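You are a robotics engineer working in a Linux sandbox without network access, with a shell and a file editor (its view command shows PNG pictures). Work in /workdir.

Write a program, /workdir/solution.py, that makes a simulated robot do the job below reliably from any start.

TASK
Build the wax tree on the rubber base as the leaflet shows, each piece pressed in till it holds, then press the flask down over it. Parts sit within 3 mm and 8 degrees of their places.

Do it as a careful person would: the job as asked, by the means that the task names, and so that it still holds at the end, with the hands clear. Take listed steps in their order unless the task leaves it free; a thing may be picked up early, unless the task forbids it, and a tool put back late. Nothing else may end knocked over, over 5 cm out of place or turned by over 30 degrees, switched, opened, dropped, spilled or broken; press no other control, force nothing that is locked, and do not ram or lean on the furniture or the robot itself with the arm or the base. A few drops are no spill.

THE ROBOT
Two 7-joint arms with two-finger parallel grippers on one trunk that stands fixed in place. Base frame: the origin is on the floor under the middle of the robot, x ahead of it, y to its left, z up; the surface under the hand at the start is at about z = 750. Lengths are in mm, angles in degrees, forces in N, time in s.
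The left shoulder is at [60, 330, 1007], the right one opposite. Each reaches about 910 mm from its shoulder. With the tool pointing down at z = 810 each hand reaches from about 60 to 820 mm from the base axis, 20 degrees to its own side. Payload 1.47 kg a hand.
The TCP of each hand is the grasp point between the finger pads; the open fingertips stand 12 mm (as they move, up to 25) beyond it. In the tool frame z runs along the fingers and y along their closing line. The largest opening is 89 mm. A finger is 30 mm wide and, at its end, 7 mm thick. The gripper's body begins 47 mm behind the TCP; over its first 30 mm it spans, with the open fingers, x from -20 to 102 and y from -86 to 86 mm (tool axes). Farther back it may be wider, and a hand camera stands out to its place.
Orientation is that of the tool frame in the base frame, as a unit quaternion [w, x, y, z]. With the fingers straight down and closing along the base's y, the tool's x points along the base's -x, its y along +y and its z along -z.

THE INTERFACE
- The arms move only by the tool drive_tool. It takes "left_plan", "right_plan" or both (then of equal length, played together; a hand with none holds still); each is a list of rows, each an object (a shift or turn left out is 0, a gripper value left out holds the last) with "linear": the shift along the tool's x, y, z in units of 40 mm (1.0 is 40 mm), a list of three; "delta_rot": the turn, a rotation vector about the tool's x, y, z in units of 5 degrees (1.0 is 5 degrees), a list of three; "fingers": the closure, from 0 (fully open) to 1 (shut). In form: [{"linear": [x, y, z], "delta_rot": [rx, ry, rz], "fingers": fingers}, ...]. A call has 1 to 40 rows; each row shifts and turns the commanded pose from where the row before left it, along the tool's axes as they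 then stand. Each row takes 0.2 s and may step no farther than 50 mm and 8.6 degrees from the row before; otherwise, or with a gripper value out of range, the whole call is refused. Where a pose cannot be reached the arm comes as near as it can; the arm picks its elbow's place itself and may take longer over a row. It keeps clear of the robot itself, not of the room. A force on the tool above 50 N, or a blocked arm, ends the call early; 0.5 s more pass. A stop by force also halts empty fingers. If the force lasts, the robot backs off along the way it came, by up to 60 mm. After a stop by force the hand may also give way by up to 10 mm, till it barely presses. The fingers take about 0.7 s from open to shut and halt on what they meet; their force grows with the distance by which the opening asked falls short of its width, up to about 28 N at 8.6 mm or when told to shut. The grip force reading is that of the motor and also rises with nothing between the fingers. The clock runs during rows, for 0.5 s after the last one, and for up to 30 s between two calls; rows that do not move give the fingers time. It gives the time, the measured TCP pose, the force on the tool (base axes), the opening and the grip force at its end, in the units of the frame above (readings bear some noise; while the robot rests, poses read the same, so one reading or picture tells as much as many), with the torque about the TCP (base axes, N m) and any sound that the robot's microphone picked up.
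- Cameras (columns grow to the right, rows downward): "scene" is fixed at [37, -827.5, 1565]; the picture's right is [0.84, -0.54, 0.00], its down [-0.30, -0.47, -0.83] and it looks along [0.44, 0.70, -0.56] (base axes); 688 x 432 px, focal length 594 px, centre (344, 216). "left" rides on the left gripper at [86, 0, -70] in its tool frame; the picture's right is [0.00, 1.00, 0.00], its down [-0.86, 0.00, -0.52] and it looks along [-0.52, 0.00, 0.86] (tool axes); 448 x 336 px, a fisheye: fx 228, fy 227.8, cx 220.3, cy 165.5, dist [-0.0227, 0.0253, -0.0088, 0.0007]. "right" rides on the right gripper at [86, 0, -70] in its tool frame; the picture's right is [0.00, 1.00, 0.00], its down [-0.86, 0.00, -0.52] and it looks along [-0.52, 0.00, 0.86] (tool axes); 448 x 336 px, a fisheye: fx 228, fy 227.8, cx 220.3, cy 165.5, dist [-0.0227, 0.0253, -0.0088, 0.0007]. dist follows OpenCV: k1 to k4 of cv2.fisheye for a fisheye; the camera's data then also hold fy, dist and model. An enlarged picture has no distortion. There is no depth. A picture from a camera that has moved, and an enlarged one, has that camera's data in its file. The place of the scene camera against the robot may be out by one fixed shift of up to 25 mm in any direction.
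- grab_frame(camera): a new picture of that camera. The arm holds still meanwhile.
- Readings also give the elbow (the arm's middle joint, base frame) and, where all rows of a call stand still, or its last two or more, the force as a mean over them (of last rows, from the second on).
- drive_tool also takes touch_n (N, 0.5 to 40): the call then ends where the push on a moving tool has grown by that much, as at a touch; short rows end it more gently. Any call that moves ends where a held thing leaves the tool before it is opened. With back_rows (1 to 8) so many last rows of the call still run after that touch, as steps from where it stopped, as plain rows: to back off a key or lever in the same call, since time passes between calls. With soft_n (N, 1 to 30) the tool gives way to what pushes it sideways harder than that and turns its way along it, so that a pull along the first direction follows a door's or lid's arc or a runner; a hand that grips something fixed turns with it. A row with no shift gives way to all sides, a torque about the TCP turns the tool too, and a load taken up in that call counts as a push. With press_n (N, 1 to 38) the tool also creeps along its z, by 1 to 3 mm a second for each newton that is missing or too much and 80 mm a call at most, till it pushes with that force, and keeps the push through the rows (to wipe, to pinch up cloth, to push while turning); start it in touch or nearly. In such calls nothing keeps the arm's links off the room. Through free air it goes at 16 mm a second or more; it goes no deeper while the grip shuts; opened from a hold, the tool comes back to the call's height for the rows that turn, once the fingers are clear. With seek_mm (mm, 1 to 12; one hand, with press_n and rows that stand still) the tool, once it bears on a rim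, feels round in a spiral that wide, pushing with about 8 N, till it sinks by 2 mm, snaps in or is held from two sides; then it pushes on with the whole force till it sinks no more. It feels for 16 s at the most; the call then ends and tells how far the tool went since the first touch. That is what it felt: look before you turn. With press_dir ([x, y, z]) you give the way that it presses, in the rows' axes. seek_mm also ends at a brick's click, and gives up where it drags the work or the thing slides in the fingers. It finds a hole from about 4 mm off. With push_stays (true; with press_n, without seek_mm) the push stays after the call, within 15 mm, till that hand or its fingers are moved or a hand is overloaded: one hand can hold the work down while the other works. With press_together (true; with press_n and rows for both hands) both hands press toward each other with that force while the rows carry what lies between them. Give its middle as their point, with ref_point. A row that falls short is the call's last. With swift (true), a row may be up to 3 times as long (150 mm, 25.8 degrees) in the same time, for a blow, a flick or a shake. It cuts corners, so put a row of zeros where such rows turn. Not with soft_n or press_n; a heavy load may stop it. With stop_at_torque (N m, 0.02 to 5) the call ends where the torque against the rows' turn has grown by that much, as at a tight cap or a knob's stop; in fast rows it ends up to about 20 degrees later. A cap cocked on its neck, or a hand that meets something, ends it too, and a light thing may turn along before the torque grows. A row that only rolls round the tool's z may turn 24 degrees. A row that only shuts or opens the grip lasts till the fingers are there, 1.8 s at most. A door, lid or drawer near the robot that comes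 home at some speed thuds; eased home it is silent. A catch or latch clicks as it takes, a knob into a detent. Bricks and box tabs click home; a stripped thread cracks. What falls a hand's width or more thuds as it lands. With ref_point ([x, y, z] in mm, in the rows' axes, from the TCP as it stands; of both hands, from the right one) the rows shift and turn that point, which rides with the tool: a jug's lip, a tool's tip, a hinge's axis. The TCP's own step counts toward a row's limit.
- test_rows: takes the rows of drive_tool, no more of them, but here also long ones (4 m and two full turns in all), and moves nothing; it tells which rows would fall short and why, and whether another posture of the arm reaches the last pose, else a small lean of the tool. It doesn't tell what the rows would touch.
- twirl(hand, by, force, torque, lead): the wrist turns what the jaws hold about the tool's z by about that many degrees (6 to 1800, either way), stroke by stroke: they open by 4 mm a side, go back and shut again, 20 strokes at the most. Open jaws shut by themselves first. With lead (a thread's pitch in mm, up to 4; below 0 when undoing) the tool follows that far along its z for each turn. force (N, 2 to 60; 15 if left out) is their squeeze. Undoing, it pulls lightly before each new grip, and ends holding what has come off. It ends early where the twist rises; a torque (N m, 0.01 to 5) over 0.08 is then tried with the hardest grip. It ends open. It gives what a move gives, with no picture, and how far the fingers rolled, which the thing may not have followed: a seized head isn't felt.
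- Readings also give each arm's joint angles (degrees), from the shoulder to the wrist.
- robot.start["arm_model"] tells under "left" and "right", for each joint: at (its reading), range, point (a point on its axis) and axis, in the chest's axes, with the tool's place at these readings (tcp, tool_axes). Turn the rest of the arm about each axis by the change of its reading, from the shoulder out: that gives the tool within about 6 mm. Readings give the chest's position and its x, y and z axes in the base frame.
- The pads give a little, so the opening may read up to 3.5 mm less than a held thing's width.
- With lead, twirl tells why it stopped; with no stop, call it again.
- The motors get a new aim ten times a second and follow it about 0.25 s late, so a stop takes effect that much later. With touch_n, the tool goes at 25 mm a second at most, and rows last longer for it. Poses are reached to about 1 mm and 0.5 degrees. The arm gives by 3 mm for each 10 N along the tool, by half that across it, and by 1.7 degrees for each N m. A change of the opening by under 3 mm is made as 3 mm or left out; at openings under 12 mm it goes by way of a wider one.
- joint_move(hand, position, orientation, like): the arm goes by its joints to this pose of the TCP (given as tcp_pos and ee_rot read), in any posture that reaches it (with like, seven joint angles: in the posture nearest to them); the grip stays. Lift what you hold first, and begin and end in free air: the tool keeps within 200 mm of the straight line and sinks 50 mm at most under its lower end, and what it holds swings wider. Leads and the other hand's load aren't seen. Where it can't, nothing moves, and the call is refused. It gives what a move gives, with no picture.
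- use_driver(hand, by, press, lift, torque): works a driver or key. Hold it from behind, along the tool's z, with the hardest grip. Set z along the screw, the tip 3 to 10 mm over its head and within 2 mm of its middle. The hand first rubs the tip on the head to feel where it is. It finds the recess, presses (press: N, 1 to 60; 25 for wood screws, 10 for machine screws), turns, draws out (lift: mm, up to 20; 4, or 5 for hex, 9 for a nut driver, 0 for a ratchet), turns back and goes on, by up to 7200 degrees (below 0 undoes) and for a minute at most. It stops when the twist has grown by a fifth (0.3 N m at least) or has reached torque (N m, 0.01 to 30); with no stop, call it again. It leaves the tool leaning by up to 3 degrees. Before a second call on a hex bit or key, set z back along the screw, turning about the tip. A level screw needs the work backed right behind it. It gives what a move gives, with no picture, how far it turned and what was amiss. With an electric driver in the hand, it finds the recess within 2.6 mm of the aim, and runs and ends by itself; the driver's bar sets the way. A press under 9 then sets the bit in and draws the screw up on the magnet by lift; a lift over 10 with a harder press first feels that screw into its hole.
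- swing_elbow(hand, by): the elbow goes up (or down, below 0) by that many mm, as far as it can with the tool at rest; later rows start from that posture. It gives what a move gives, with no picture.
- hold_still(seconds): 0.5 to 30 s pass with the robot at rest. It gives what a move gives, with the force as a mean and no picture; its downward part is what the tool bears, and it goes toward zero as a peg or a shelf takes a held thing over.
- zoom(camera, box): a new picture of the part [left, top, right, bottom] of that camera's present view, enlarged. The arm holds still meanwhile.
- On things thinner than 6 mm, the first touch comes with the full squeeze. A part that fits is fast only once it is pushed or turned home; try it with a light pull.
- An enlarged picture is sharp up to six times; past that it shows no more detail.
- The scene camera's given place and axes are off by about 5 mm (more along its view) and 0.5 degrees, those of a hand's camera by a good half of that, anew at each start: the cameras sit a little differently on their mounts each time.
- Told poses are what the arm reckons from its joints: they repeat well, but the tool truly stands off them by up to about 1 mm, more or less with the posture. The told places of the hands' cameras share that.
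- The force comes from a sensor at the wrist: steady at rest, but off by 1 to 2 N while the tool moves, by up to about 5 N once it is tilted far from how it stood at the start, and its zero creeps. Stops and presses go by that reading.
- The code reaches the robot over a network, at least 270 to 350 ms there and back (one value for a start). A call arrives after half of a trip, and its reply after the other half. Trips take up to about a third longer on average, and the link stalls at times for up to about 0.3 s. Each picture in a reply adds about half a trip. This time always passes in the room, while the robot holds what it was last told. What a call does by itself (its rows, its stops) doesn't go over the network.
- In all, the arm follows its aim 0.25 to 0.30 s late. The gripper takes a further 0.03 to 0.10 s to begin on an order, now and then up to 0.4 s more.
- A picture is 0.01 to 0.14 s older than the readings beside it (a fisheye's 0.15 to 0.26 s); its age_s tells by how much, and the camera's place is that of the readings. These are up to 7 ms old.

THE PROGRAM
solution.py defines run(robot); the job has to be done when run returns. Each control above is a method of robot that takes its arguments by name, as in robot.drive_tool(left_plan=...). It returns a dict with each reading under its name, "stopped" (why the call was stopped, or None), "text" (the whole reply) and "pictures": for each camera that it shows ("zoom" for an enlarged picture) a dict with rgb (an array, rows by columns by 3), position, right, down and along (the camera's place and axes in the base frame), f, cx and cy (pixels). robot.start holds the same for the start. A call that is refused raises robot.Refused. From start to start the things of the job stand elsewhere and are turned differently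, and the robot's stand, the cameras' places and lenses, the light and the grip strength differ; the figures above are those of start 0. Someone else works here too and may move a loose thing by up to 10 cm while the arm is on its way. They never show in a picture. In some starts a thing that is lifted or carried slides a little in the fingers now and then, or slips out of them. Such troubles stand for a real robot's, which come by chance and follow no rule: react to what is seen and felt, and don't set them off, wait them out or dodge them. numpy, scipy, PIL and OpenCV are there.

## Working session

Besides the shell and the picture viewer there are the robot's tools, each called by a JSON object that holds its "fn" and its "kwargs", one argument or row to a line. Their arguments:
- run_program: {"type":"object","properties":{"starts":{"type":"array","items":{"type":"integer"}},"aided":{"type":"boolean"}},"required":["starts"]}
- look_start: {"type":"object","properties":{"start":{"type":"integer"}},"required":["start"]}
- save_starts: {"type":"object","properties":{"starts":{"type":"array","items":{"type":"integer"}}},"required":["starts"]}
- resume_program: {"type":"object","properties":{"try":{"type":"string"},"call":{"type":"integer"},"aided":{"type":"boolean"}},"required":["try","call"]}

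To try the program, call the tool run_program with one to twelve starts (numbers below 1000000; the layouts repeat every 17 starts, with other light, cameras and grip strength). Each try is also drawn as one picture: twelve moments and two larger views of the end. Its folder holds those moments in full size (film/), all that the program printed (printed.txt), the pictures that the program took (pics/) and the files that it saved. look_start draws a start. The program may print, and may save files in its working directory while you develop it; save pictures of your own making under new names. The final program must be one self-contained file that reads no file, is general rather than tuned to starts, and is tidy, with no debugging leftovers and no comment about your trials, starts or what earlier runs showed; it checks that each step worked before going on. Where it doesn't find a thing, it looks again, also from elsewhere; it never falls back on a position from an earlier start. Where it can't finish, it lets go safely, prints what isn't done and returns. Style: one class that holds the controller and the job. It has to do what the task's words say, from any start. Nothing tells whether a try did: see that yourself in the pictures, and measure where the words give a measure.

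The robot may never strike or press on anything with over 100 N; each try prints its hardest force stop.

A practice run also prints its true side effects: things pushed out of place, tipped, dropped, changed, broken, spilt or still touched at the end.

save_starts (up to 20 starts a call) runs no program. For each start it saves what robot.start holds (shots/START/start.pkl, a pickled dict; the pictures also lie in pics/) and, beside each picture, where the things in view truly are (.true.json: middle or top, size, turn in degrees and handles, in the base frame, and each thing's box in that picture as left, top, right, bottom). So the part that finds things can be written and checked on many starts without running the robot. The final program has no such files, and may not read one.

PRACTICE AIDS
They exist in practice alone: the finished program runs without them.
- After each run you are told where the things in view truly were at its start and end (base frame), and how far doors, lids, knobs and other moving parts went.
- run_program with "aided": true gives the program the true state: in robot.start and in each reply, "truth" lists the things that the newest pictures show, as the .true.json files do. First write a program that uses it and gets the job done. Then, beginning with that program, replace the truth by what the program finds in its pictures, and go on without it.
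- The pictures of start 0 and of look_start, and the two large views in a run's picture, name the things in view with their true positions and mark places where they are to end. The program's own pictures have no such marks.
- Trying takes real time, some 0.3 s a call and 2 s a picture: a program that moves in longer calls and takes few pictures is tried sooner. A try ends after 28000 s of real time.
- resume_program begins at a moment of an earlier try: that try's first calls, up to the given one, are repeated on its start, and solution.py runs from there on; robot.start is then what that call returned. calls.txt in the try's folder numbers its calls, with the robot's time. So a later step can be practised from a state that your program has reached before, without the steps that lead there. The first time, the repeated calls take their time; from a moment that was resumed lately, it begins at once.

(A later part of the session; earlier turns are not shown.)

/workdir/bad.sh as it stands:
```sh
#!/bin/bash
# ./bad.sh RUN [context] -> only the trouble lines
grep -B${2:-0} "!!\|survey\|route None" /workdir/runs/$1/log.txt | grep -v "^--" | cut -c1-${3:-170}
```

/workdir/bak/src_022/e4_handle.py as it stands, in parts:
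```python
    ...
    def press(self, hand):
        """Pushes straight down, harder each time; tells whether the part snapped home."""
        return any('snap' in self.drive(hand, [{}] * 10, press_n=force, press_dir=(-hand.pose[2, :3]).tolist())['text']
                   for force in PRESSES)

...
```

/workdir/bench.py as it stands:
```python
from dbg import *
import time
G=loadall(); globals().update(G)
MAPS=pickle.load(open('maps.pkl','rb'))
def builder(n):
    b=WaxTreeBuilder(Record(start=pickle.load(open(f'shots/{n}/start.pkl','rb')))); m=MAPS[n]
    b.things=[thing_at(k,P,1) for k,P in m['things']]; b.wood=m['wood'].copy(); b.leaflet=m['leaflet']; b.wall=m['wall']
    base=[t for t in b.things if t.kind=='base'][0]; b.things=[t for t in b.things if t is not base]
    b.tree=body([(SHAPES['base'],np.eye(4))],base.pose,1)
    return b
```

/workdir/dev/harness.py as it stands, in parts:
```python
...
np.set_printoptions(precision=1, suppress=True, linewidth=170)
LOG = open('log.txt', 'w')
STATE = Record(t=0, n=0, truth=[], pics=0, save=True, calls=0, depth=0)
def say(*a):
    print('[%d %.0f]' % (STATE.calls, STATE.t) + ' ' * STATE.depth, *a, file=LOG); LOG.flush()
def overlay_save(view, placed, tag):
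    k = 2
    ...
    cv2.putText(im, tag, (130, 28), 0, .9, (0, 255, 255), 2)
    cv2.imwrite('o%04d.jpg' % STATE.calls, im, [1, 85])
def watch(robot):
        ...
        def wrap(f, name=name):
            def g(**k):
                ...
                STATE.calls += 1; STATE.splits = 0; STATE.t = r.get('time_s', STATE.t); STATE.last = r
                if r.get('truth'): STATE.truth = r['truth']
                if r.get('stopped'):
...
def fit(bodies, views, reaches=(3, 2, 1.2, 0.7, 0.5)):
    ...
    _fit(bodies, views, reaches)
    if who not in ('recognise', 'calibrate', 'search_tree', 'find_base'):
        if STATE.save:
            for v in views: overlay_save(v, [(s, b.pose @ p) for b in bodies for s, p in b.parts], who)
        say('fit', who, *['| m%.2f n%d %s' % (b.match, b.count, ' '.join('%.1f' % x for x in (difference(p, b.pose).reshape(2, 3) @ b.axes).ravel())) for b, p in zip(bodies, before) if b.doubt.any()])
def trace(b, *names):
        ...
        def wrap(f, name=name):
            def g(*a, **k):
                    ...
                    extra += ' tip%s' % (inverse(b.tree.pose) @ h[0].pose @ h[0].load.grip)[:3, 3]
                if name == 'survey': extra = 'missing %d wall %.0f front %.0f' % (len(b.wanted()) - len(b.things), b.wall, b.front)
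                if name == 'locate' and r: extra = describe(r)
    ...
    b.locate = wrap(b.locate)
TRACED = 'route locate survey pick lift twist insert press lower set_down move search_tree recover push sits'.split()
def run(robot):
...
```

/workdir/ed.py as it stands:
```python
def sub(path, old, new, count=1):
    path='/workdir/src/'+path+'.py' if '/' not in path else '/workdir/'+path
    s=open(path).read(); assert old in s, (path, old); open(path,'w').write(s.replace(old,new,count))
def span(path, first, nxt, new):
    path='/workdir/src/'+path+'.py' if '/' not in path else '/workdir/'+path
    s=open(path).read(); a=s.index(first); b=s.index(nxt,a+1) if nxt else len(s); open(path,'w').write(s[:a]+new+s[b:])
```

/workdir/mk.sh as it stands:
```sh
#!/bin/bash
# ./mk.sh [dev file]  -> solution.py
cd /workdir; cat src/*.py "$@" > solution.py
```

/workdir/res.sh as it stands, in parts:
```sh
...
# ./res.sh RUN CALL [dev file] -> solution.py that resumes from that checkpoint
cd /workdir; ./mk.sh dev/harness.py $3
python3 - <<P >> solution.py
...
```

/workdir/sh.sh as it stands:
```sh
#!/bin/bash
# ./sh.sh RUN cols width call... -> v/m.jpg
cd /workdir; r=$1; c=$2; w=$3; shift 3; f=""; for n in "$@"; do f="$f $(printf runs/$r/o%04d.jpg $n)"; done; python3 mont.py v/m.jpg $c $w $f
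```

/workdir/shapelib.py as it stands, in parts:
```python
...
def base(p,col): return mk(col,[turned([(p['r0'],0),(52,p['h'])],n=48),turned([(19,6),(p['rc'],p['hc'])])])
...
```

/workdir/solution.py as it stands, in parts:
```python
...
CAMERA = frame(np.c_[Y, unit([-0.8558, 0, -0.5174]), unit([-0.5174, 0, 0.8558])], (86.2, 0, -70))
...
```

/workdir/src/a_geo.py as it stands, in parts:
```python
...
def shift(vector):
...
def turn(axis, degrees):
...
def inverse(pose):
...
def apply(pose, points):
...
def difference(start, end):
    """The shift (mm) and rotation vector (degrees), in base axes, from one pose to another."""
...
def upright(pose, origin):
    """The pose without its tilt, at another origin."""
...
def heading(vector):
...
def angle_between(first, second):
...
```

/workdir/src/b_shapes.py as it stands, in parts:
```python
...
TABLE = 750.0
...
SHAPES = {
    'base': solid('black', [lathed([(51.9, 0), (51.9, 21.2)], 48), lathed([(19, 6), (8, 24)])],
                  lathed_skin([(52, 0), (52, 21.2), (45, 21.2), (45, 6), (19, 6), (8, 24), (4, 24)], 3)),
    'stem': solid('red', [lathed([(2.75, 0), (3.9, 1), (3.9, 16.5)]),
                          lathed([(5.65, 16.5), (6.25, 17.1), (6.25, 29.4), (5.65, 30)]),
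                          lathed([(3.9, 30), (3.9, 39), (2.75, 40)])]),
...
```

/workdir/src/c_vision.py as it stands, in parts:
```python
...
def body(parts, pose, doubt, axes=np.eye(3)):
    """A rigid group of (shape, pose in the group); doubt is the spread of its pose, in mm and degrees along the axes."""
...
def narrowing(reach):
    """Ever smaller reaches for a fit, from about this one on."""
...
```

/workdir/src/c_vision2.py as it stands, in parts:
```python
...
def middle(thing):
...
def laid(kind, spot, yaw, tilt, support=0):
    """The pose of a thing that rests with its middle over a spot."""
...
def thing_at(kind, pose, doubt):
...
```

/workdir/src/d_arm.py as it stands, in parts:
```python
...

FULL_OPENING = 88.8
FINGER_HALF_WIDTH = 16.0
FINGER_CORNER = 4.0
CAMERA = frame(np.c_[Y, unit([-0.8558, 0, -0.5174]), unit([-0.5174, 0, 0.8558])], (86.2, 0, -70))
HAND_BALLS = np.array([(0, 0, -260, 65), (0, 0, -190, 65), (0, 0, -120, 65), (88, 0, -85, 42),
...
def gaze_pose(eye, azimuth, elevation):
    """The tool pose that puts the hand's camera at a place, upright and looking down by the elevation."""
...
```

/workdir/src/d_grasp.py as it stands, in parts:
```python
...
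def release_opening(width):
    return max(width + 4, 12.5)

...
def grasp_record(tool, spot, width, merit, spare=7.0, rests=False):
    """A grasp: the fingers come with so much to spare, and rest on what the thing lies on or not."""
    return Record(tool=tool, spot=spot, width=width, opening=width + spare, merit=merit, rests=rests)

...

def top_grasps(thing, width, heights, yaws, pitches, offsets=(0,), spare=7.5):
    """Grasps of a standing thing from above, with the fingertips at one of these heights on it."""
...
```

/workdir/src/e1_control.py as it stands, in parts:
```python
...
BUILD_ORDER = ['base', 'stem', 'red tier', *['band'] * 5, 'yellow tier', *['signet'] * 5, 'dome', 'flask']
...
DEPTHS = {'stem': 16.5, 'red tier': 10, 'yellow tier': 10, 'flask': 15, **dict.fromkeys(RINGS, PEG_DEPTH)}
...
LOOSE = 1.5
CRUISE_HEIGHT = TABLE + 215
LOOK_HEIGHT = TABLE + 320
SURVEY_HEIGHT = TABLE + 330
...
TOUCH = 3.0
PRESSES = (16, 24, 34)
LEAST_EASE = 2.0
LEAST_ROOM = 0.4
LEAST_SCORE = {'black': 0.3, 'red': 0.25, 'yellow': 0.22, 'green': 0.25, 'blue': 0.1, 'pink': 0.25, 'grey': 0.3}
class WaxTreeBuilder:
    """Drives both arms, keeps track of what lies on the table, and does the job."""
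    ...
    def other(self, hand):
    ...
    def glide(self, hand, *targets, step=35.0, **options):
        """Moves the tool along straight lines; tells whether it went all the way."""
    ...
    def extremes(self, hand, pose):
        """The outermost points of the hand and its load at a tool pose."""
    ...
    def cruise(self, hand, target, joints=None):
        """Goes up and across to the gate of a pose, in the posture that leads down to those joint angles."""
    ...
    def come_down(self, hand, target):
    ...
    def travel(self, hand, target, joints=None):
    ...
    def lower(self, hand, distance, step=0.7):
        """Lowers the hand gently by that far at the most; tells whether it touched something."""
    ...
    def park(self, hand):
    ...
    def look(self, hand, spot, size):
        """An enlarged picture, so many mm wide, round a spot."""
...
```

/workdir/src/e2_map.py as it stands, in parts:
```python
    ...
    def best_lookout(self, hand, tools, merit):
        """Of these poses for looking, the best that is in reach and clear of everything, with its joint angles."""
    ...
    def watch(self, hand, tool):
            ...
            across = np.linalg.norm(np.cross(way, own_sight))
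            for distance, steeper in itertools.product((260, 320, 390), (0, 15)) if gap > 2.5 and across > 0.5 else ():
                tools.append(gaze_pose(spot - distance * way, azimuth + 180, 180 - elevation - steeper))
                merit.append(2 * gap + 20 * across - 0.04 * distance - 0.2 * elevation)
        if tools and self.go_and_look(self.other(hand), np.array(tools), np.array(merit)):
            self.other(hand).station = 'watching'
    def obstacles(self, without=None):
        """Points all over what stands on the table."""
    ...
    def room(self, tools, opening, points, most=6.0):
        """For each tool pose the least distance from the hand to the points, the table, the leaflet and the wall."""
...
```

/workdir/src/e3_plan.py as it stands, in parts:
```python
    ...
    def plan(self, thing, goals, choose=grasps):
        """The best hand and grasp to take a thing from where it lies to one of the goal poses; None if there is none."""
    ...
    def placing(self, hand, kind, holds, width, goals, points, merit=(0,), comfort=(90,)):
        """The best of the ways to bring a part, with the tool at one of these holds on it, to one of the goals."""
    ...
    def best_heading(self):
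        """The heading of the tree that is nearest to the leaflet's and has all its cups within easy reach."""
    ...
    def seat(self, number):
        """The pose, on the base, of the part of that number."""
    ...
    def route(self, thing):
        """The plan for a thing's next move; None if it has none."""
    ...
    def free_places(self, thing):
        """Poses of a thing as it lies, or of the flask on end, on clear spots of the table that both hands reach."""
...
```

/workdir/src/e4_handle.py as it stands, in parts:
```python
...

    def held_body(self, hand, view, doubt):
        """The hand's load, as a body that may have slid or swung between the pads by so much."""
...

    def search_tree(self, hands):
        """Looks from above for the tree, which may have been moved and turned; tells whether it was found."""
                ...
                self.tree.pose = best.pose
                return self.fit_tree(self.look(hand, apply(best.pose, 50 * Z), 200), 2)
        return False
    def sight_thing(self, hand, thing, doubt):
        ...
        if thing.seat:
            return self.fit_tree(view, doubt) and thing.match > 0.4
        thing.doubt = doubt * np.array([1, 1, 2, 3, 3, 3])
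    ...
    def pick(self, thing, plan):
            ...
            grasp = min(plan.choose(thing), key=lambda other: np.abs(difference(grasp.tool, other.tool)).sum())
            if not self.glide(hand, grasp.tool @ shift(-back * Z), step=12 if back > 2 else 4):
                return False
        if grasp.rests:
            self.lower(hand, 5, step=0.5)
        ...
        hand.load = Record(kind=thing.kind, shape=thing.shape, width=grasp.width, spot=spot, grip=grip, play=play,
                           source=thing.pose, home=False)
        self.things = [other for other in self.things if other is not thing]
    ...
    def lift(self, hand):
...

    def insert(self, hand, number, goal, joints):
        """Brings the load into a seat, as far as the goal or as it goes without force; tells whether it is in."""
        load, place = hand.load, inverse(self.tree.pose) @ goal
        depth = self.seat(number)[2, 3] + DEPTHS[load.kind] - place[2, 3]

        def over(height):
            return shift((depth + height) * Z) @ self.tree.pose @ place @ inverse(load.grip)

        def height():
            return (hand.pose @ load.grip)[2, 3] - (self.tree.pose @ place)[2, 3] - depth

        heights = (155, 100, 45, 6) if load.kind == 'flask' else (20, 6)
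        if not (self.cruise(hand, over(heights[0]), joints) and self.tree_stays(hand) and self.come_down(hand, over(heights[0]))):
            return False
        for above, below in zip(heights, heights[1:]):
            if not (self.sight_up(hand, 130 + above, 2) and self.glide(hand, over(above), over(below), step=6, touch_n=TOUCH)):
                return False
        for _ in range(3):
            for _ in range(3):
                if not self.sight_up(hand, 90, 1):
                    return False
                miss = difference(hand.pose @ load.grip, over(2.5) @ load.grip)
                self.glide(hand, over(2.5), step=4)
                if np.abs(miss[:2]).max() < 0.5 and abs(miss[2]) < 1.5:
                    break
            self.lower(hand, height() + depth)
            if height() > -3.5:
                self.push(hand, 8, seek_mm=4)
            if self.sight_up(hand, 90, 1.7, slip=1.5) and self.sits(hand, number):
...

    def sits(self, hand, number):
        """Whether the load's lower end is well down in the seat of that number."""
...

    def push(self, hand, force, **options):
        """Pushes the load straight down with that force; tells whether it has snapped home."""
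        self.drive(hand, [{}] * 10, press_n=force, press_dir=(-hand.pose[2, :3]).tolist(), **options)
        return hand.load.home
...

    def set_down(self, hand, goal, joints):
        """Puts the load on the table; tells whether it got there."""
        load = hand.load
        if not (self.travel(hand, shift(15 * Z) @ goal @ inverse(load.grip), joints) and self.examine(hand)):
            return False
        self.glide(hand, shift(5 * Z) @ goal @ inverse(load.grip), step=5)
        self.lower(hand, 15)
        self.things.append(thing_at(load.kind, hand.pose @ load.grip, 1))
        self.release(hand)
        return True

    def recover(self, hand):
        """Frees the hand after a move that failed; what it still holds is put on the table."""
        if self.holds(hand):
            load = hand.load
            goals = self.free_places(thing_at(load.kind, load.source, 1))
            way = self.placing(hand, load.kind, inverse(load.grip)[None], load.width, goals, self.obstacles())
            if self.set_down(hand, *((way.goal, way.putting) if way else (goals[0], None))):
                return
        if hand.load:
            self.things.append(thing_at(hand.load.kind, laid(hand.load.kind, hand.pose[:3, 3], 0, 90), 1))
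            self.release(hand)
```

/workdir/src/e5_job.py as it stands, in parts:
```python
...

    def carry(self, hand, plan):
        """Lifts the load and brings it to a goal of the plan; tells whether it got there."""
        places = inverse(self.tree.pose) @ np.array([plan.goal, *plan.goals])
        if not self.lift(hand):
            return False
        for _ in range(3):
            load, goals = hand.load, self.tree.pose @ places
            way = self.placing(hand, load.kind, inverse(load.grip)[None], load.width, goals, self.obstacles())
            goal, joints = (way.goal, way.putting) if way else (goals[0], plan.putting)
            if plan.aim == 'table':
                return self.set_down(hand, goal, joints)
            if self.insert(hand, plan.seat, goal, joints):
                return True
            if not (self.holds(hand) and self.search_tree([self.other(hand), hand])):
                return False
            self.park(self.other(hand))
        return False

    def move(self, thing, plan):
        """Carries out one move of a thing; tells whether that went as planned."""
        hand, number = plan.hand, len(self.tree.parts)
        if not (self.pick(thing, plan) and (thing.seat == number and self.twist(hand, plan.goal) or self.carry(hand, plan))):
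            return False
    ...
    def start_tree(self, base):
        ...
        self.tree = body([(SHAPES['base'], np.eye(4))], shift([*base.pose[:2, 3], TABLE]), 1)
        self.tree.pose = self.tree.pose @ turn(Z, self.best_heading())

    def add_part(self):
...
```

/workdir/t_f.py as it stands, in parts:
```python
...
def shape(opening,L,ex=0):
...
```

```bash
cd /workdir && python3 - <<'EOF'
from ed import *
span('e4_handle','    def held_body','    def search_tree','''    def held_body(self, hand, doubt, slide=(0, 0, 0)):
        """The hand's load, as a body that may have slid or swung between the pads by so much."""
        load = hand.load
        centre = hand.pose @ shift(load.spot + slide)
        return body([(load.shape, shift(-load.spot) @ load.grip)], centre, doubt * load.play, centre[:3, :3])

    def holds(self, hand):
        return hand.load is not None and hand.opening > hand.load.width / 2

    def note_grip(self, hand, held, views):
        """Notes the load's fitted pose, after a wider search if that fits badly; tells whether the load was found."""
        if not self.holds(hand):
            return False
        if held.match < 0.55:
            guesses = [self.held_body(hand, 4, (x, 0, z)) for x in (-7, 0, 7) for z in (-16, -8, 0, 8)]
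            for guess in guesses:
                fit([guess, body(self.tree.parts, self.tree.pose, 0)], views, narrowing(8))
            held = max([held, *guesses], key=lambda guess: guess.match + 0.08 * (guess is held))
        if held.match > 0.35:
            hand.load.grip = inverse(hand.pose) @ held.pose @ held.parts[0][1]
        return held.match > 0.35

    def examine(self, hand):
        """Finds how the load sits between the fingers; tells whether it is still there."""
        load = hand.load
        view = self.look(hand, apply(hand.pose @ load.grip, load.shape.middle), 3 * load.shape.middle[2] + 10)
        held = self.held_body(hand, 1)
        fit([held], [view], narrowing(4))
        return self.note_grip(hand, held, [view])

    def fit_tree(self, views, doubt, others=()):
        """Fits the tree, which may have slid by so much, along with other bodies; tells whether it is there."""
        tree = self.tree
        before = tree.pose
        tree.pose, tree.doubt = upright(before, [*before[:2, 3], TABLE]), np.array([doubt, doubt, 0.3, 0.1, 0.1, doubt])
        seated = [thing for thing in self.things if thing.seat]
        for thing in seated:
            thing.doubt = np.array([doubt, doubt, 0.5, 3, 3, 8])
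        fit([tree, *seated, *others], views, narrowing(3 * doubt))
        for thing in seated:
            thing.pose = upright(thing.pose, apply(tree.pose @ self.seat(thing.seat), LOOSE * Z))
        return tree.match > TREE_MATCH

    def sight_up(self, hand, size, doubt):
        """Fits the load and the tree in this hand's picture and the watching hand's; tells whether both are there."""
        spot, watcher = (hand.pose @ hand.load.grip)[:3, 3], self.other(hand)
        views = [self.look(hand, spot, size)]
        if watcher.station == 'watching':
            views.append(self.look(watcher, spot, size))
            views[1].doubt = 3
            fit([body(self.tree.parts, self.tree.pose, 0)], views[1:], narrowing(8))
        held = self.held_body(hand, 1.5)
        there = self.fit_tree(views, doubt, [held])
        views[-1].doubt = 0
        return there and self.note_grip(hand, held, views)

    def tree_stays(self, hand):
        """Whether the tree is still in its place, as far as the loaded hand's camera can tell."""
        view = self.look(hand, apply(self.tree.pose, 50 * Z), 200)
        return self.fit_tree([view], 4, [self.held_body(hand, 0)]) or self.tree.count < 80

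''')
sub('e4_handle',"self.fit_tree(self.look(hand, apply(best.pose, 50 * Z), 200), 2)","self.fit_tree([self.look(hand, apply(best.pose, 50 * Z), 200)], 2)")
sub('e4_handle',"self.fit_tree(view, doubt) and thing.match > 0.4","self.fit_tree([view], doubt) and thing.match > 0.4")
sub('e4_handle',"""            if not self.glide(hand, grasp.tool @ shift(-back * Z), step=12 if back > 2 else 4):
                return False
""","""            self.glide(hand, grasp.tool @ shift(-back * Z), step=4, touch_n=TOUCH)
            if apply(inverse(grasp.tool), hand.pose[:3, 3])[2] < -back - 2:
                self.glide(hand, hand.pose @ shift(-30 * Z), step=8)
                return False
""")
span('e4_handle','    def insert','    def sits','''    def insert(self, hand, number, goal, joints):
        """Brings the load into a seat, as far as the goal or as it goes without force; tells whether it is in."""
        load, place = hand.load, inverse(self.tree.pose) @ goal
        depth = self.seat(number)[2, 3] + DEPTHS[load.kind] - place[2, 3]

        def over(height):
            return shift((depth + height) * Z) @ self.tree.pose @ place @ inverse(load.grip)

        def fits():
            return (np.linalg.norm(difference(hand.pose, over(0))[3:]) < 12
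                    and self.room(over(-depth)[None], release_opening(load.width), self.obstacles())[0] > -0.5)

        heights = ([155, 100, 45, 6] if load.kind == 'flask' else [20, 6]) + [HOVER] * 4
        if not (self.cruise(hand, over(heights[0]), joints) and self.tree_stays(hand) and self.come_down(hand, over(heights[0]))):
            return False
        self.watch(hand, over(HOVER))
        for above, below in zip(heights, heights[1:]):
            if not (self.sight_up(hand, 80 + 2 * above + 80 * (load.kind == 'flask'), 2 if above > 6 else 1) and fits()):
                return False
            miss = difference(hand.pose @ load.grip, over(above) @ load.grip)
            if not self.glide(hand, over(above), over(below), step=5, touch_n=TOUCH):
                return False
            if above == HOVER and np.abs(miss[:2]).max() < 0.5 and abs(miss[2]) < 1.5:
                break
        self.lower(hand, HOVER + depth)
        return load.home or self.sight_up(hand, 90 + 80 * (load.kind == 'flask'), 1.7) and self.sits(hand, number)

''')
sub('e4_handle',"def push(self, hand, force, **options):","def push(self, hand, force):")
sub('e4_handle',"press_dir=(-hand.pose[2, :3]).tolist(), **options)","press_dir=(-hand.pose[2, :3]).tolist())")
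span('e4_handle','    def set_down',None,'''    def set_down(self, hand, goal, joints):
        """Puts the load on the table; tells whether it got there."""
        load = hand.load

        def over(height):
            tool = goal @ inverse(load.grip)
            return shift((TABLE + height - self.extremes(hand, tool)[:, 2].min()) * Z) @ tool

        if not self.travel(hand, over(25), joints):
            return False
        if self.examine(hand) and np.linalg.norm(difference(hand.pose, over(25))[3:]) < 20:
            self.glide(hand, over(25), over(8), step=5, touch_n=TOUCH)
        self.lower(hand, 35)
        self.things.append(thing_at(load.kind, hand.pose @ load.grip, 1))
        self.release(hand)
        return True

    def recover(self, hand):
        """Frees the hand after a move that failed; what it still holds is put on the table."""
        load = hand.load
        if self.holds(hand):
            goals = self.free_places(thing_at(load.kind, load.source, 1))
            for grip in (load.grip, load.first_grip):
                way = self.placing(hand, load.kind, inverse(grip)[None], load.width, goals, self.obstacles())
                if way and self.set_down(hand, way.goal @ inverse(grip) @ load.grip, way.putting):
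                    return
            if self.set_down(hand, load.source @ inverse(load.first_grip) @ load.grip, None):
                return
        if load:
            self.things.append(thing_at(load.kind, laid(load.kind, hand.pose[:3, 3], 0, 90), 1))
            self.release(hand)
''')
sub('e4_handle',"source=thing.pose, home=False)","first_grip=grip, source=thing.pose, home=False)")
sub('e1_control',"CRUISE_HEIGHT = TABLE + 215\n","# How far above a seat's mouth a part is lined up with it.\nHOVER = 2.5\nCRUISE_HEIGHT = TABLE + 215\n")
sub('e1_control',"LEAST_EASE = 2.0\n","TREE_MATCH = 0.4\nLEAST_EASE = 2.0\n")
span('e5_job','    def carry','    def move','''    def carry(self, hand, plan):
        """Lifts the load and brings it to a goal of the plan; tells whether it got there."""
        places = inverse(self.tree.pose) @ np.array([plan.goal, *plan.goals])
        for _ in range(4):
            if not self.lift(hand):
                return False
            if self.tree.match <= TREE_MATCH and plan.aim != 'table' and not self.search_tree([self.other(hand), hand]):
                return False
            self.park(self.other(hand))
            load, goals = hand.load, self.tree.pose @ places
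            way = self.placing(hand, load.kind, inverse(load.grip)[None], load.width, goals, self.obstacles())
            if not way and np.abs(difference(load.first_grip, load.grip)).max() > 5:
                return False
            goal, joints = (way.goal, way.putting) if way else (goals[0], plan.putting)
            if plan.aim == 'table':
                return self.set_down(hand, goal, joints)
            if self.insert(hand, plan.seat, goal, joints):
                return True
        self.lift(hand)
        return False

''')
sub('e5_job',"""        self.tree.pose = self.tree.pose @ turn(Z, self.best_heading())
""","""        self.tree.pose, self.tree.match = self.tree.pose @ turn(Z, self.best_heading()), base.match
""")
sub('d_grasp',"offsets=(0,), spare=7.5):","offsets=(0,), spare=6.0):")
sub('d_grasp',"opening=width + spare,","opening=max(width + spare, LEAST_OPENING),")
sub('d_grasp',"return max(width + 4, 12.5)","return max(width + 4, LEAST_OPENING)")
sub('d_arm',"FULL_OPENING = 88.8\n","FULL_OPENING = 88.8\n# The fingers go to smaller openings than this by way of a wider one.\nLEAST_OPENING = 12.5\n")
# harness
sub('dev/harness.py',"for v in views: overlay_save(v, [(s, b.pose @ p) for b in bodies for s, p in b.parts], who)","for k, v in enumerate(views): overlay_save(v, [(s, b.pose @ p) for b in bodies for s, p in b.parts], who, k + 1 - len(views))")
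sub('dev/harness.py',"def overlay_save(view, placed, tag):","def overlay_save(view, placed, tag, back=0):")
sub('dev/harness.py',"'o%04d.jpg' % STATE.calls,","'o%04d.jpg' % (STATE.calls + back),")
sub('dev/harness.py',"if who not in ('recognise', 'calibrate', 'search_tree', 'find_base'):","if who == 'note_grip': say('guess m%.2f %s' % (bodies[0].match, (difference(before[0], bodies[0].pose).reshape(2, 3) @ bodies[0].axes).ravel()))\n    elif who not in ('recognise', 'calibrate', 'search_tree', 'find_base') and any(b.doubt.any() for b in bodies):")
sub('dev/harness.py',"                if r.get('truth'):","""                print(STATE.calls, name, *['%s %s o%s F%s M%s' % (h[0], r[h + '_tcp_pos'], r[h + '_opening'], r[h + '_contact_force'], r[h + '_moment']) for h in ('left', 'right') if h + '_tcp_pos' in r and (h + '_plan' in k or k.get('hand') == h)], k.get('press_n', ''), file=LOG2, flush=True)
                if r.get('truth'):""")
sub('dev/harness.py',"LOG = open('log.txt', 'w')","LOG = open('log.txt', 'w'); LOG2 = open('log2.txt', 'w')")
sub('dev/harness.py',"search_tree recover push sits'","search_tree recover push sits watch'")
sub('dev/harness.py',"                if name == 'survey':","                if name == 'watch': w = b.other(a[0]); extra = '%s eye %s' % (w.station, (w.pose @ CAMERA)[:3, 3] - (a[1] @ a[0].load.grip)[:3, 3])\n                if name == 'survey':")
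EOF
cat > dev/presspics.py <<'EOF'
_press = WaxTreeBuilder.press
_push = WaxTreeBuilder.push
def snap_pic(self, hand, tag):
    w = self.other(hand)
    if w.station == 'watching':
        v = self.look(w, apply(self.tree.pose, 70 * Z), 190); overlay_save(v, [], tag)
def press(self, hand):
    if self.other(hand).station != 'watching': self.watch(hand, shift(12 * Z) @ hand.pose)
    snap_pic(self, hand, 'before'); return _press(self, hand)
def push(self, hand, force):
    r = _push(self, hand, force); snap_pic(self, hand, 'push %d' % force); return r
WaxTreeBuilder.press, WaxTreeBuilder.push = press, push
EOF
./mk.sh && cat dbg.py | head -30
cat > t_watch.py <<'EOF'
from bench import *
from multiprocessing import Pool
import sys
def one(n):
    b=builder(n); t0=time.time(); hd=b.best_heading(); b.tree.pose=b.tree.pose@turn(Z,hd); out=['S%d h%d'%(n,hd)]
    def go(hand,tools,merit):
        r=b.best_lookout(hand,tools,merit); b.found=r; return bool(r)
    b.go_and_look=go
    for kind in BUILD_ORDER[1:11]:
        t=[t for t in b.things if t.kind==kind][0]; s=kind[:2]+':'
        for k in range(4):
            p=b.route(t)
            if p is None: s+='STUCK'; break
            s+=p.aim[0]+p.hand.name[0].upper()
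            if p.aim!='table' and not t.seat:
                h=p.hand; grip=inverse(p.grasp.tool)@t.pose; h.load=Record(grip=grip); h.joints=p.putting; h.opening=p.grasp.width
                tool=shift((DEPTHS[kind]+2.5)*Z)@b.tree.pose@b.seat(p.seat); tool[:3,:3]=p.goal[:3,:3]; tool=tool@inverse(grip); b.found=None
                b.watch(h,tool); h.load=None
                if b.found:
                    e=(b.found[0]@CAMERA)[:3,3]-(tool@grip)[:3,3]; s+='(%d,%d,%d)'%(heading(e),90-angle_between(e,Z),np.linalg.norm(e)/10)
                else: s+='(NONE)'
            if p.aim=='home': break
            t.pose=p.goal; t.seat=p.seat
            if t.seat: t.pose=shift((1.5-min(DEPTHS[kind]/3,6))*Z)@t.pose
        out.append(s); b.things=[u for u in b.things if u is not t]
        b.tree.parts.append((SHAPES[kind],b.seat(len(b.tree.parts))))
    return ' '.join(out)+' %.0fs'%(time.time()-t0)
if __name__=='__main__':
    with Pool(2) as P:
        for r in P.imap(one,[int(a) for a in sys.argv[1:]] or range(17)): print(r)
EOF
export OMP_NUM_THREADS=1 OPENBLAS_NUM_THREADS=1; timeout 560 python3 t_watch.py
```

```text
import pickle, numpy as np, cv2
np.set_printoptions(precision=2,suppress=True,linewidth=170)
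def load(*names):
    g={}
    exec(''.join(open(f'/workdir/src/{n}.py').read() for n in names),g); return g
def overlay(G,view,placed,k=1):
    im=cv2.resize(view.rgb[:,:,::-1].copy(),None,fx=k,fy=k,interpolation=cv2.INTER_CUBIC)
    for o in G['outlines'](view,placed):
        if len(o[0]):
            for u,v in G['project'](view,o[0])[0]: cv2.circle(im,(int((u+.5)*k),int((v+.5)*k)),0 if k<2 else 1,(255,255,0),-1)
    return im
def grid(ims,cols,out,w=None):
    if w: ims=[cv2.resize(i,(w,w*i.shape[0]//i.shape[1]),interpolation=cv2.INTER_AREA) for i in ims]
    ims=list(ims)
    while len(ims)%cols: ims.append(ims[0]*0)
    cv2.imwrite(out,np.vstack([np.hstack(ims[i:i+cols]) for i in range(0,len(ims),cols)]))
def survey(n):
    return pickle.load(open(f'/workdir/runs/{9 if n<9 else 10:03d}_start{n}/log.pkl','rb'))
def toview(G,l,bal=(1,1,1)):
    v=G['make_view'](l['pic'],l['pose'],bal); v.tool=l['tool']; return v
import glob,json
def loadall():
    g={}
    exec(''.join(open(f).read() for f in sorted(glob.glob('/workdir/src/*.py'))),g); return g
def truths(n):
    T=[]
    for l in survey(n):
        for t in l['truth']:
            if not any(t['name']==u['name'] and t['centre']==u['centre'] for u in T): T.append(t)
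    return T
S0 h0 st:sL(-29,22,26)hL re:hL(-45,22,32) ba:hL(-150,22,32) ba:hL(-150,22,32) ba:hL(-165,22,32) ba:hL(-150,22,32) ba:hL(-165,22,32) ye:hL(-165,22,32) si:sL(-150,22,26)hL si:sL(-165,22,26)hL 32s
S1 h0 st:sL(NONE)hL re:hL(-75,22,32) ba:hL(-150,22,32) ba:hL(-150,22,32) ba:hL(-150,22,32) ba:hL(-150,22,32) ba:hL(-150,22,32) ye:hL(-150,22,32) si:sL(-150,22,26)hL si:sL(-74,22,26)hL 32s
S2 h30 st:sL(NONE)hL re:hL(-105,22,32) ba:hL(-120,22,32) ba:hL(-105,22,32) ba:hL(-150,22,32) ba:hL(-150,22,32) ba:hL(-150,22,32) ye:hL(-120,22,26) si:sL(NONE)hL si:sL(-105,22,32)hL 31s
S3 h0 st:sL(-150,22,26)hL re:hL(-75,22,32) ba:hL(-150,22,32) ba:hL(-150,22,32) ba:hL(-150,22,32) ba:hL(-150,22,32) ba:hL(-150,22,32) ye:hL(-90,22,32) si:sL(NONE)hL si:sR(74,22,26)hL 39s
S4 h0 st:sL(NONE)hL re:hL(-150,22,32) ba:hL(-150,22,26) ba:hL(-150,22,32) ba:hL(-165,22,32) ba:hL(-150,22,32) ba:hL(-150,22,32) ye:hL(-150,22,32) si:sL(-74,22,26)hL si:sL(-74,22,26)hL 40s
S5 h0 st:sL(NONE)hL re:hL(-150,22,32) ba:hL(-150,22,32) ba:hL(-150,22,32) ba:hL(-150,22,32) ba:hL(-150,22,32) ba:hL(-150,22,32) ye:hL(-150,22,32) si:sR(NONE)hL si:sL(-135,22,26)hL 25s
S6 h0 st:sL(NONE)hL re:hL(-60,22,32) ba:hL(-150,22,32) ba:hL(-150,22,32) ba:hL(-165,22,32) ba:hL(-165,22,32) ba:hL(-150,22,32) ye:hL(-75,22,32) si:sR(59,22,26)hL si:sL(-74,22,26)hL 37s
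S7 h0 st:tLsL(NONE)hL re:hL(-150,22,32) ba:hL(-150,22,32) ba:hL(-150,22,32) ba:hL(-150,22,32) ba:hL(-150,22,32) ba:hL(-150,22,32) ye:hL(-150,22,32) si:tLsL(-150,22,26)hL si:tLsL(-150,22,26)hL 46s
S8 h0 st:sL(NONE)hL re:hL(-165,22,32) ba:hL(-150,22,32) ba:hL(-150,22,32) ba:hL(-165,22,39) ba:hL(-150,22,32) ba:hL(-165,22,32) ye:hL(-90,22,32) si:sR(75,32,26)hL si:sL(-135,22,26)hL 30s
S9 h0 st:tLsL(-60,22,26)hL re:hL(-75,22,32) ba:hL(-150,22,32) ba:hL(-150,22,32) ba:hL(-165,22,32) ba:hL(-150,22,32) ba:hL(-165,22,32) ye:hL(-75,22,32) si:sL(-150,22,26)hL si:sL(-150,22,26)hL 41s
S10 h20 st:tLsL(NONE)hL re:hL(-105,22,32) ba:hL(-90,22,26) ba:hL(-150,22,32) ba:hL(-165,22,32) ba:hL(-150,22,32) ba:sL(-105,22,32)hL ye:hL(-105,22,32) si:sL(-120,22,26)hL si:sR(NONE)hL 21s
S11 h0 st:tLtLsR(90,22,26)hL re:hL(-90,22,32) ba:hL(-150,22,32) ba:hL(-135,22,32) ba:hL(-150,22,32) ba:hL(-105,22,26) ba:hL(-150,22,32) ye:hL(-150,22,32) si:sR(59,42,26)hL si:sL(-75,32,26)hL 28s
S12 h0 st:sL(NONE)hL re:hL(-165,22,32) ba:hL(-150,22,32) ba:hL(-150,22,32) ba:hL(-165,22,32) ba:hL(-150,22,32) ba:hL(-165,22,32) ye:hL(-75,22,32) si:sR(NONE)hL si:sL(-135,22,26)hL 37s
S13 h0 st:tLsL(NONE)hL re:hL(-90,22,32) ba:hL(-150,22,32) ba:hL(-150,22,32) ba:hL(-150,22,32) ba:hL(-150,22,32) ba:hL(-150,22,32) ye:hL(-150,22,32) si:tLtLsR(74,22,26)hL si:sR(45,42,26)hL 50s
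S14 h0 st:sL(-75,22,32)hL re:hL(-150,22,39) ba:hL(-150,22,32) ba:hL(-150,22,32) ba:hL(-150,22,32) ba:hL(-150,22,32) ba:hL(-150,22,32) ye:hL(-75,22,32) si:sR(74,22,26)hL si:sL(-135,22,26)hL 37s
S15 h0 st:STUCK re:hL(-29,22,32) ba:hL(-150,22,32) ba:hL(-150,22,32) ba:hL(180,22,32) ba:hL(-165,22,32) ba:hL(180,22,32) ye:hL(-29,22,32) si:sL(-150,22,26)hL si:sL(-165,22,26)hL 37s
S16 h0 st:sL(NONE)hL re:hL(-165,22,32) ba:hL(-150,22,32) ba:hL(-150,22,32) ba:hL(-165,22,32) ba:hL(-150,22,32) ba:hL(-165,22,32) ye:hL(-150,22,32) si:sR(45,42,26)hL si:sL(-74,22,26)hL 38s
```

```bash
cd /workdir && python3 - <<'EOF'
from ed import *
sub('e2_map',"""            for distance, steeper in itertools.product((260, 320, 390), (0, 15)) if gap > 2.5 and across > 0.5 else ():
                tools.append(gaze_pose(spot - distance * way, azimuth + 180, 180 - elevation - steeper))
                merit.append(2 * gap + 20 * across - 0.04 * distance - 0.2 * elevation)
""","""            if gap < 2.5 or across < 0.5:
                continue
            for distance, (aside, steeper) in itertools.product((240, 310, 390), ((0, 0), (0, 15), (-28, 8), (28, 8))):
                tools.append(gaze_pose(spot - distance * way, azimuth + aside + 180, 180 - elevation - steeper))
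                merit.append(2 * gap + 20 * across - 0.04 * distance - 0.2 * elevation - 0.1 * abs(aside))
""")
EOF
./mk.sh dev/harness.py dev/presspics.py && python3 -c "import solution" && rm -f log.txt log2.txt
```

```text
(no output)
```

{"fn": "run_program", "kwargs": {
  "starts": [1,5],
  "aided": true
}}

```text
start 1: the program ran to its end; ended at 391 s after 230 calls; force stops 0; side effects: none; picture: runs/024_start1/film.png
truly, at the start (base frame, mm): rubber sprue base middle [613.0, 169.0, 762.0], turned -175.0 degrees; wax stem middle [457.0, 144.0, 756.0], turned 16.0 degrees; red wax tier middle [544.0, 441.0, 785.0], turned -12.0 degrees; wax band middle [485.0, 24.0, 772.0], turned -90.0 degrees; wax band middle [525.0, -24.0, 772.0], turned -90.0 degrees; wax band middle [565.0, 24.0, 772.0], turned -90.0 degrees; wax band middle [605.0, -24.0, 772.0], turned -90.0 degrees; wax band middle [645.0, 24.0, 772.0], turned -90.0 degrees; yellow wax tier middle [691.0, 422.0, 773.0], turned -85.0 degrees; wax signet middle [542.0, -68.0, 753.0], turned 125.0 degrees; wax signet middle [420.0, 0.0, 753.0], turned 148.0 degrees; wax signet middle [622.0, 81.0, 753.0], turned -172.0 degrees; wax signet middle [501.0, -143.0, 753.0], turned -3.0 degrees; wax signet middle [595.0, -178.0, 753.0], turned 14.0 degrees; wax dome middle [510.0, 147.0, 754.0], turned -5.0 degrees; perforated flask middle [674.0, -183.0, 794.0], turned -179.0 degrees
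truly, at the end (base frame, mm): rubber sprue base middle [613.0, 169.0, 762.0], turned -175.0 degrees; wax stem middle [494.0, 237.0, 756.0], turned -50.0 degrees; red wax tier middle [544.0, 441.0, 785.0], turned -12.0 degrees; wax band middle [485.0, 24.0, 772.0], turned -90.0 degrees; wax band middle [525.0, -24.0, 772.0], turned -90.0 degrees; wax band middle [565.0, 24.0, 772.0], turned -90.0 degrees; wax band middle [605.0, -24.0, 772.0], turned -90.0 degrees; wax band middle [645.0, 24.0, 772.0], turned -90.0 degrees; yellow wax tier middle [691.0, 422.0, 773.0], turned -85.0 degrees; wax signet middle [542.0, -68.0, 753.0], turned 125.0 degrees; wax signet middle [420.0, 0.0, 753.0], turned 148.0 degrees; wax signet middle [622.0, 81.0, 753.0], turned -172.0 degrees; wax signet middle [501.0, -143.0, 753.0], turned -3.0 degrees; wax signet middle [595.0, -178.0, 753.0], turned 14.0 degrees; wax dome middle [509.0, 147.0, 754.0], turned -5.0 degrees; perforated flask middle [674.0, -183.0, 794.0], turned -179.0 degrees

start 5: the program ran to its end; ended at 1223 s after 678 calls; force stops 0; side effects: none; picture: runs/024_start5/film.png
truly, at the start (base frame, mm): rubber sprue base middle [688.0, 179.0, 762.0], turned -13.0 degrees; wax stem middle [570.0, 157.0, 756.0], turned -30.0 degrees; red wax tier middle [750.0, 386.0, 784.0], turned 158.0 degrees; wax band middle [485.0, 24.0, 772.0], turned -90.0 degrees; wax band middle [525.0, -24.0, 772.0], turned -90.0 degrees; wax band middle [565.0, 24.0, 772.0], turned -90.0 degrees; wax band middle [605.0, -24.0, 772.0], turned -90.0 degrees; wax band middle [645.0, 24.0, 772.0], turned -90.0 degrees; yellow wax tier middle [477.0, 169.0, 773.0], turned 70.0 degrees; wax signet middle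 [691.0, -189.0, 753.0], turned 60.0 degrees; wax signet middle [445.0, -105.0, 753.0], turned 2.0 degrees; wax signet middle [563.0, 228.0, 753.0], turned 152.0 degrees; wax signet middle [715.0, 67.0, 753.0], turned -72.0 degrees; wax signet middle [563.0, 100.0, 753.0], turned 72.0 degrees; wax dome middle [480.0, 82.0, 754.0], turned 12.0 degrees; perforated flask middle [560.0, -142.0, 794.0], turned -167.0 degrees
truly, at the end (base frame, mm): rubber sprue base middle [692.0, 178.0, 762.0], turned -13.0 degrees; wax stem middle [692.0, 178.0, 778.0], turned -112.0 degrees; red wax tier middle [690.0, 177.0, 816.0], turned 129.0 degrees; wax band middle [702.0, 153.0, 811.0], turned 91.0 degrees; wax band middle [671.0, 161.0, 811.0], turned -93.0 degrees; wax band middle [699.0, 204.0, 811.0], turned 92.0 degrees; wax band middle [670.0, 193.0, 811.0], turned -86.0 degrees; wax band middle [719.0, 180.0, 811.0], turned 91.0 degrees; yellow wax tier middle [690.0, 180.0, 857.0], turned 57.0 degrees; wax signet middle [558.0, 139.0, 753.0], turned 50.0 degrees; wax signet middle [424.0, -95.0, 753.0], turned 66.0 degrees; wax signet middle [562.0, 227.0, 762.0], turned -123.0 degrees; wax signet middle [719.0, 180.0, 859.0], turned 93.0 degrees; wax dome middle [480.0, 82.0, 754.0], turned 12.0 degrees; perforated flask middle [560.0, -142.0, 794.0], turned -167.0 degrees; pattern board middle [584.0, 0.0, 757.0], turned -90.0 degrees
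```

```bash
cd /workdir; awk -F'[][ ]' '$2>=48 && $2<=100' runs/024_start1/log.txt | cut -c1-170; ./bad.sh 024_start5 | cut -c1-130
```

```text
[51 96]   fit sight_thing | m1.00 n116 -2.1 1.0 1.4 -0.4 0.2 0.2
[53 100]   fit sight_thing | m0.99 n101 -0.2 -0.3 0.6 0.2 -0.8 0.1
[55 104]    touch row 4 
[55 104]   lower True l [446.6 141.3 779.2] o19.6 F[-0.5 -0.5  0.4] (0s)
[56 106]  pick True l [446.6 141.3 779.2] o12.8 F[-0.4 -0.5  0.1] (5s)
[58 108]   fit examine | m0.67 n110 0.1 -0.0 -0.3 -0.1 -0.8 0.1
[58 108]  lift True l [445.9 141.2 804.1] o12.8 F[-0.4 -0.4  0.1] (1s)
[62 118]   fit tree_stays | m0.87 n39 0.6 1.3 0.0 0.0 -0.0 -0.1
[63 121]   watch None parked eye [-197.4 -539.4  318.9] (1s)
[64 121]   fit sight_up | m1.00 n156 -0.5 -0.4 0.2 0.0 -0.0 -0.3 | m0.86 n70 0.6 -0.0 -0.1 -0.3 -0.7 0.1
[66 124]   fit sight_up | m1.00 n214 0.1 0.1 0.1 0.0 0.0 -0.2 | m0.76 n96 0.5 0.0 -0.7 -0.4 0.3 0.2
[68 126]   fit sight_up | m1.00 n181 -0.0 -0.2 0.0 -0.0 0.0 -0.2 | m0.80 n103 0.5 -0.0 -0.6 -0.3 0.1 -0.0
[70 128]   fit sight_up | m1.00 n183 -0.1 0.3 0.1 0.0 0.0 -0.2 | m0.79 n102 0.5 0.0 -0.6 -0.4 0.4 0.3
[70 128]  insert !! False l [597.5 153.1 805.5] o12.8 F[-0.4 -0.1 -0.2] (10s)
[72 131]   fit examine | m0.83 n108 0.3 -0.0 -0.1 -0.3 0.4 0.2
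[72 131]  lift True l [597.7 152.7 829.9] o12.8 F[-0.2  0.2  0.2] (1s)
[75 135]   fit tree_stays | m0.85 n39 0.5 0.4 0.0 0.0 -0.0 -0.0
[76 138]   watch None parked eye [-197.3 -539.5  318.9] (1s)
[77 138]   fit sight_up | m1.00 n158 -0.5 -0.8 0.2 0.0 -0.0 -0.3 | m0.86 n69 0.2 0.1 -0.3 -0.1 -0.7 -0.1
[77 138]  insert !! False l [597.8 153.1 821.6] o12.8 F[-0.5 -0.3  0.1] (4s)
[79 142]   fit examine | m0.81 n107 0.2 -0.0 -0.1 -0.2 0.6 0.3
[79 142]  lift True l [597.7 154.2 846.3] o12.8 F[-0.4 -0.3  0. ] (1s)
[82 146]   fit tree_stays | m0.85 n39 0.7 0.7 0.0 0.0 -0.0 -0.2
[83 149]   watch None parked eye [-197.5 -539.4  318.9] (1s)
[84 149]   fit sight_up | m1.00 n157 -0.6 -0.7 0.2 0.0 -0.0 -0.1 | m0.87 n68 0.2 0.0 -0.2 -0.2 -0.3 -0.2
[84 149]  insert !! False l [599.2 153.9 821.8] o12.8 F[-0.3  0.   0.1] (4s)
[86 153]   fit examine | m0.83 n109 0.1 -0.0 -0.1 -0.2 0.4 0.3
[86 153]  lift True l [599.  153.8 846.3] o12.8 F[-0.5  0.   0.2] (1s)
[89 157]   fit tree_stays | m0.85 n40 0.6 0.9 0.0 0.0 -0.0 -0.0
[90 160]   watch None parked eye [-197.7 -539.8  318.9] (1s)
[91 160]   fit sight_up | m1.00 n157 -0.6 -0.9 0.1 0.0 -0.0 -0.2 | m0.89 n70 0.1 0.0 -0.2 0.1 -0.4 -0.1
[91 160]  insert !! False l [598.3 153.6 820.9] o12.8 F[-0.3 -0.3 -0.2] (4s)
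[93 164]   fit examine | m0.79 n107 0.1 0.0 -0.1 -0.2 0.4 0.2
[93 164]  lift True l [598.1 153.6 845.7] o12.8 F[-0.4 -0.3 -0.1] (2s)
[93 164] move !! False l [598.1 153.6 845.7] o12.8 F[-0.4 -0.3 -0.1] (35s)
[98 173]   fit examine | m0.80 n106 -0.3 0.1 -0.3 0.1 0.3 0.1
[100 179]    touch row 10
[100 179]   lower True l [504.7 259.4 779.8] o12.8 F[-0.3 -0.3  0.1] tip[-138.6   87.5    8.8] (1s)
[38 54] survey None missing 0 wall 588 front 758 (34s)
[59 109]   !! REFUSED joint_move it found no way there; nothing moved
[59 109]   !! REFUSED joint_move it found no way there; nothing moved
[60 112]   !! REFUSED joint_move it found no way there; nothing moved
[312 562]   sits !! False l [669.3 196.  845.5] o6.1 F[ 0.6  0.3 -0.3] tip[-21.6  15.6  50.1] (0s)
[312 562]  insert !! False l [669.3 196.  845.5] o6.1 F[ 0.6  0.3 -0.3] (21s)
[451 805]  pick !! False l [570.  234.2 787.2] o7.6 F[-0.7  1.3 13. ] (7s)
[451 805] move !! False l [570.  234.2 787.2] o7.6 F[-0.7  1.3 13. ] (7s)
[594 1069]   !! stopped drive_tool stopped in row 1 (left hand): the held thing left the tool; the commanded pose is now the measu
[594 1069]  lift !! False l [ 444.6 -118.9  782.6] o0.0 F[0.3 0.1 0.2] (0s)
[594 1069] move !! False l [ 444.6 -118.9  782.6] o0.0 F[0.3 0.1 0.2] (7s)
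[615 1112]   !! REFUSED joint_move it found no way there; nothing moved
[624 1128]  insert !! False r [695.4 129.9 895.8] o20.1 F[ 0.9  0.2 -0.7] (10s)
[637 1152]  insert !! False r [695.3 130.5 895.1] o20.1 F[0.7 0.1 0.1] (7s)
[650 1175]  insert !! False r [696.3 130.1 896.2] o20.1 F[ 0.8  0.1 -0.3] (7s)
[663 1198]  insert !! False r [695.1 130.  895.4] o20.1 F[ 0.6  0.  -0.4] (7s)
[665 1202] move !! False r [695.1 130.1 920.8] o20.1 F[ 1.  -0.2 -0.6] (51s)
[674 1223] !! ERROR snags
```

```bash
cd /workdir && awk -F'[][ ]' '$2>=288 && $2<=335' runs/024_start5/log.txt | cut -c1-170;  awk -F'[][ ]' '$2>=440 && $2<=460' runs/024_start5/log.txt | cut -c1-170; sed -n '446,452p' runs/024_start5/log2.txt
```

```text
[288 525]   fit sight_thing | m0.98 n168 0.2 0.2 -2.2 -4.1 0.7 1.5
[290 528]   fit sight_thing | m1.00 n231 0.0 -0.1 0.4 -0.2 -0.5 -1.4
[292 532]  pick True l [604.4 -21.5 800.6] o6.1 F[ 0.5 -0.1 -0.5] (5s)
[294 534]   fit examine | m0.73 n233 0.6 -0.1 -0.7 0.0 -2.3 -0.1
[294 534]  lift True l [603.8 -21.4 825.8] o6.1 F[ 0.3 -0.3 -0.4] (2s)
[297 540]   fit tree_stays | m0.92 n509 1.3 1.2 0.2 -0.0 0.0 0.5
[300 550]   watch None watching eye [-248.3 -144.6  119.6] (4s)
[302 550]   fit sight_up | m0.81 n1496 -1.0 -0.5 0.2 -0.1 0.0 0.3 | m0.56 n185 0.0 0.0 0.2 0.0 -2.0 0.0
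[305 553]   fit sight_up | m0.66 n1421 -0.2 0.1 0.2 -0.1 -0.0 0.2 | m0.73 n246 -0.2 -0.0 0.0 -0.1 0.5 -0.0
[308 556]   fit sight_up | m0.65 n1301 0.0 0.0 0.3 -0.1 -0.0 0.1 | m0.70 n255 -0.1 0.0 -0.1 0.0 0.7 0.1
[310 562]    touch row 10
[310 562]   lower True l [669.7 195.9 845.5] o6.1 F[ 0.6  0.3 -0.3] tip[-21.   15.6  50.2] (1s)
[312 562]   fit sight_up | m0.69 n1236 0.2 0.1 0.4 -0.1 -0.1 0.0 | m0.68 n283 0.0 0.0 0.1 -0.1 -0.3 -0.1
[312 562]   sits !! False l [669.3 196.  845.5] o6.1 F[ 0.6  0.3 -0.3] tip[-21.6  15.6  50.1] (0s)
[312 562]  insert !! False l [669.3 196.  845.5] o6.1 F[ 0.6  0.3 -0.3] (21s)
[314 566]   fit examine | m0.74 n245 0.3 -0.0 -0.5 0.1 -0.3 -0.0
[314 566]  lift True l [669.7 195.4 870.7] o6.1 F[ 0.5  0.1 -0.4] (2s)
[320 577]   fit tree_stays | m0.92 n525 0.8 -0.0 0.2 -0.0 0.0 -0.7
[323 587]   watch None watching eye [-249.1 -143.7  119.6] (4s)
[325 587]   fit sight_up | m0.81 n1493 -0.7 -0.3 0.3 -0.1 0.0 0.3 | m0.57 n193 -0.2 -0.0 0.5 0.0 -0.7 -0.0
[328 590]   fit sight_up | m0.66 n1435 -0.4 0.4 0.3 -0.1 -0.0 0.2 | m0.71 n250 -0.0 0.0 -0.1 -0.1 1.0 -0.0
[331 593]   fit sight_up | m0.65 n1339 0.3 -0.3 0.3 -0.1 -0.0 0.1 | m0.69 n296 -0.6 0.1 0.5 -0.1 1.4 -0.1
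[334 596]   fit sight_up | m0.66 n1284 -0.2 -0.0 0.3 -0.1 -0.1 0.1 | m0.73 n281 0.6 0.0 -0.6 -0.1 -1.2 -0.2
[440 779] locate  signet [564.6 227.6 753.6] tilt 84 s0.83 m0.98 (4s)
[440 779] route  signet seat 9 grasps left room 3.5 3.3 ease 23 z[ 0.9  0.1 -0.3] take[  6  27   0 113  15  44  58] put[ 71  65 -59 123  14 -37  50] (5s)
[446 796]   fit sight_thing | m1.00 n269 -1.7 -0.2 0.1 -6.4 -10.1 -1.4
[448 800]   fit sight_thing | m1.00 n255 -0.2 -0.3 -0.1 -0.0 -0.5 -0.1
[450 804]    touch row 3 
[450 804]   lower True l [566.2 233.1 778.3] o27.7 F[ 0.7 -0.2 -0.6] (0s)
[451 805]  pick !! False l [570.  234.2 787.2] o7.6 F[-0.7  1.3 13. ] (7s)
[451 805] move !! False l [570.  234.2 787.2] o7.6 F[-0.7  1.3 13. ] (7s)
[453 809] recover None l [569.4 238.8 807.1] o23.9 F[ 0.6 -0.4 -0.9] (1s)
[453 809] === part 9 signet
[458 816] locate  signet [563.3 100.2 753.9] tilt 83 s0.88 m1.00 (3s)
[458 816] route  signet seat 9 grasps left room 3.5 3.5 ease 23 z[ 0.9  0.1 -0.3] take[23 39  0 91  1 61  5] put[ 71  64 -59 123  13 -36  50] (11s)
446 zoom 
447 drive_tool l [566.7, 236.2, 792.5] o27.7 F[0.6, -0.1, -1.1] M[-0.01, 0.11, -0.01] 
448 zoom 
449 drive_tool l [566.4, 233.1, 778.7] o27.7 F[0.8, -0.4, -1.1] M[0.03, 0.13, -0.02] 
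450 drive_tool l [566.2, 233.1, 778.3] o27.7 F[0.7, -0.2, -0.6] M[0.01, 0.14, -0.02] 
451 drive_tool l [570.0, 234.2, 787.2] o7.6 F[-0.7, 1.3, 13.0] M[0.07, 0.21, -0.02] 
452 drive_tool l [569.6, 234.3, 787.9] o23.9 F[0.4, -0.3, -1.1] M[0.01, 0.08, -0.01] 
```

```bash
cd /workdir && ./sh.sh 024_start5 4 450 299 300 305 306 311 312 447 449
```

```text
(no output)
```

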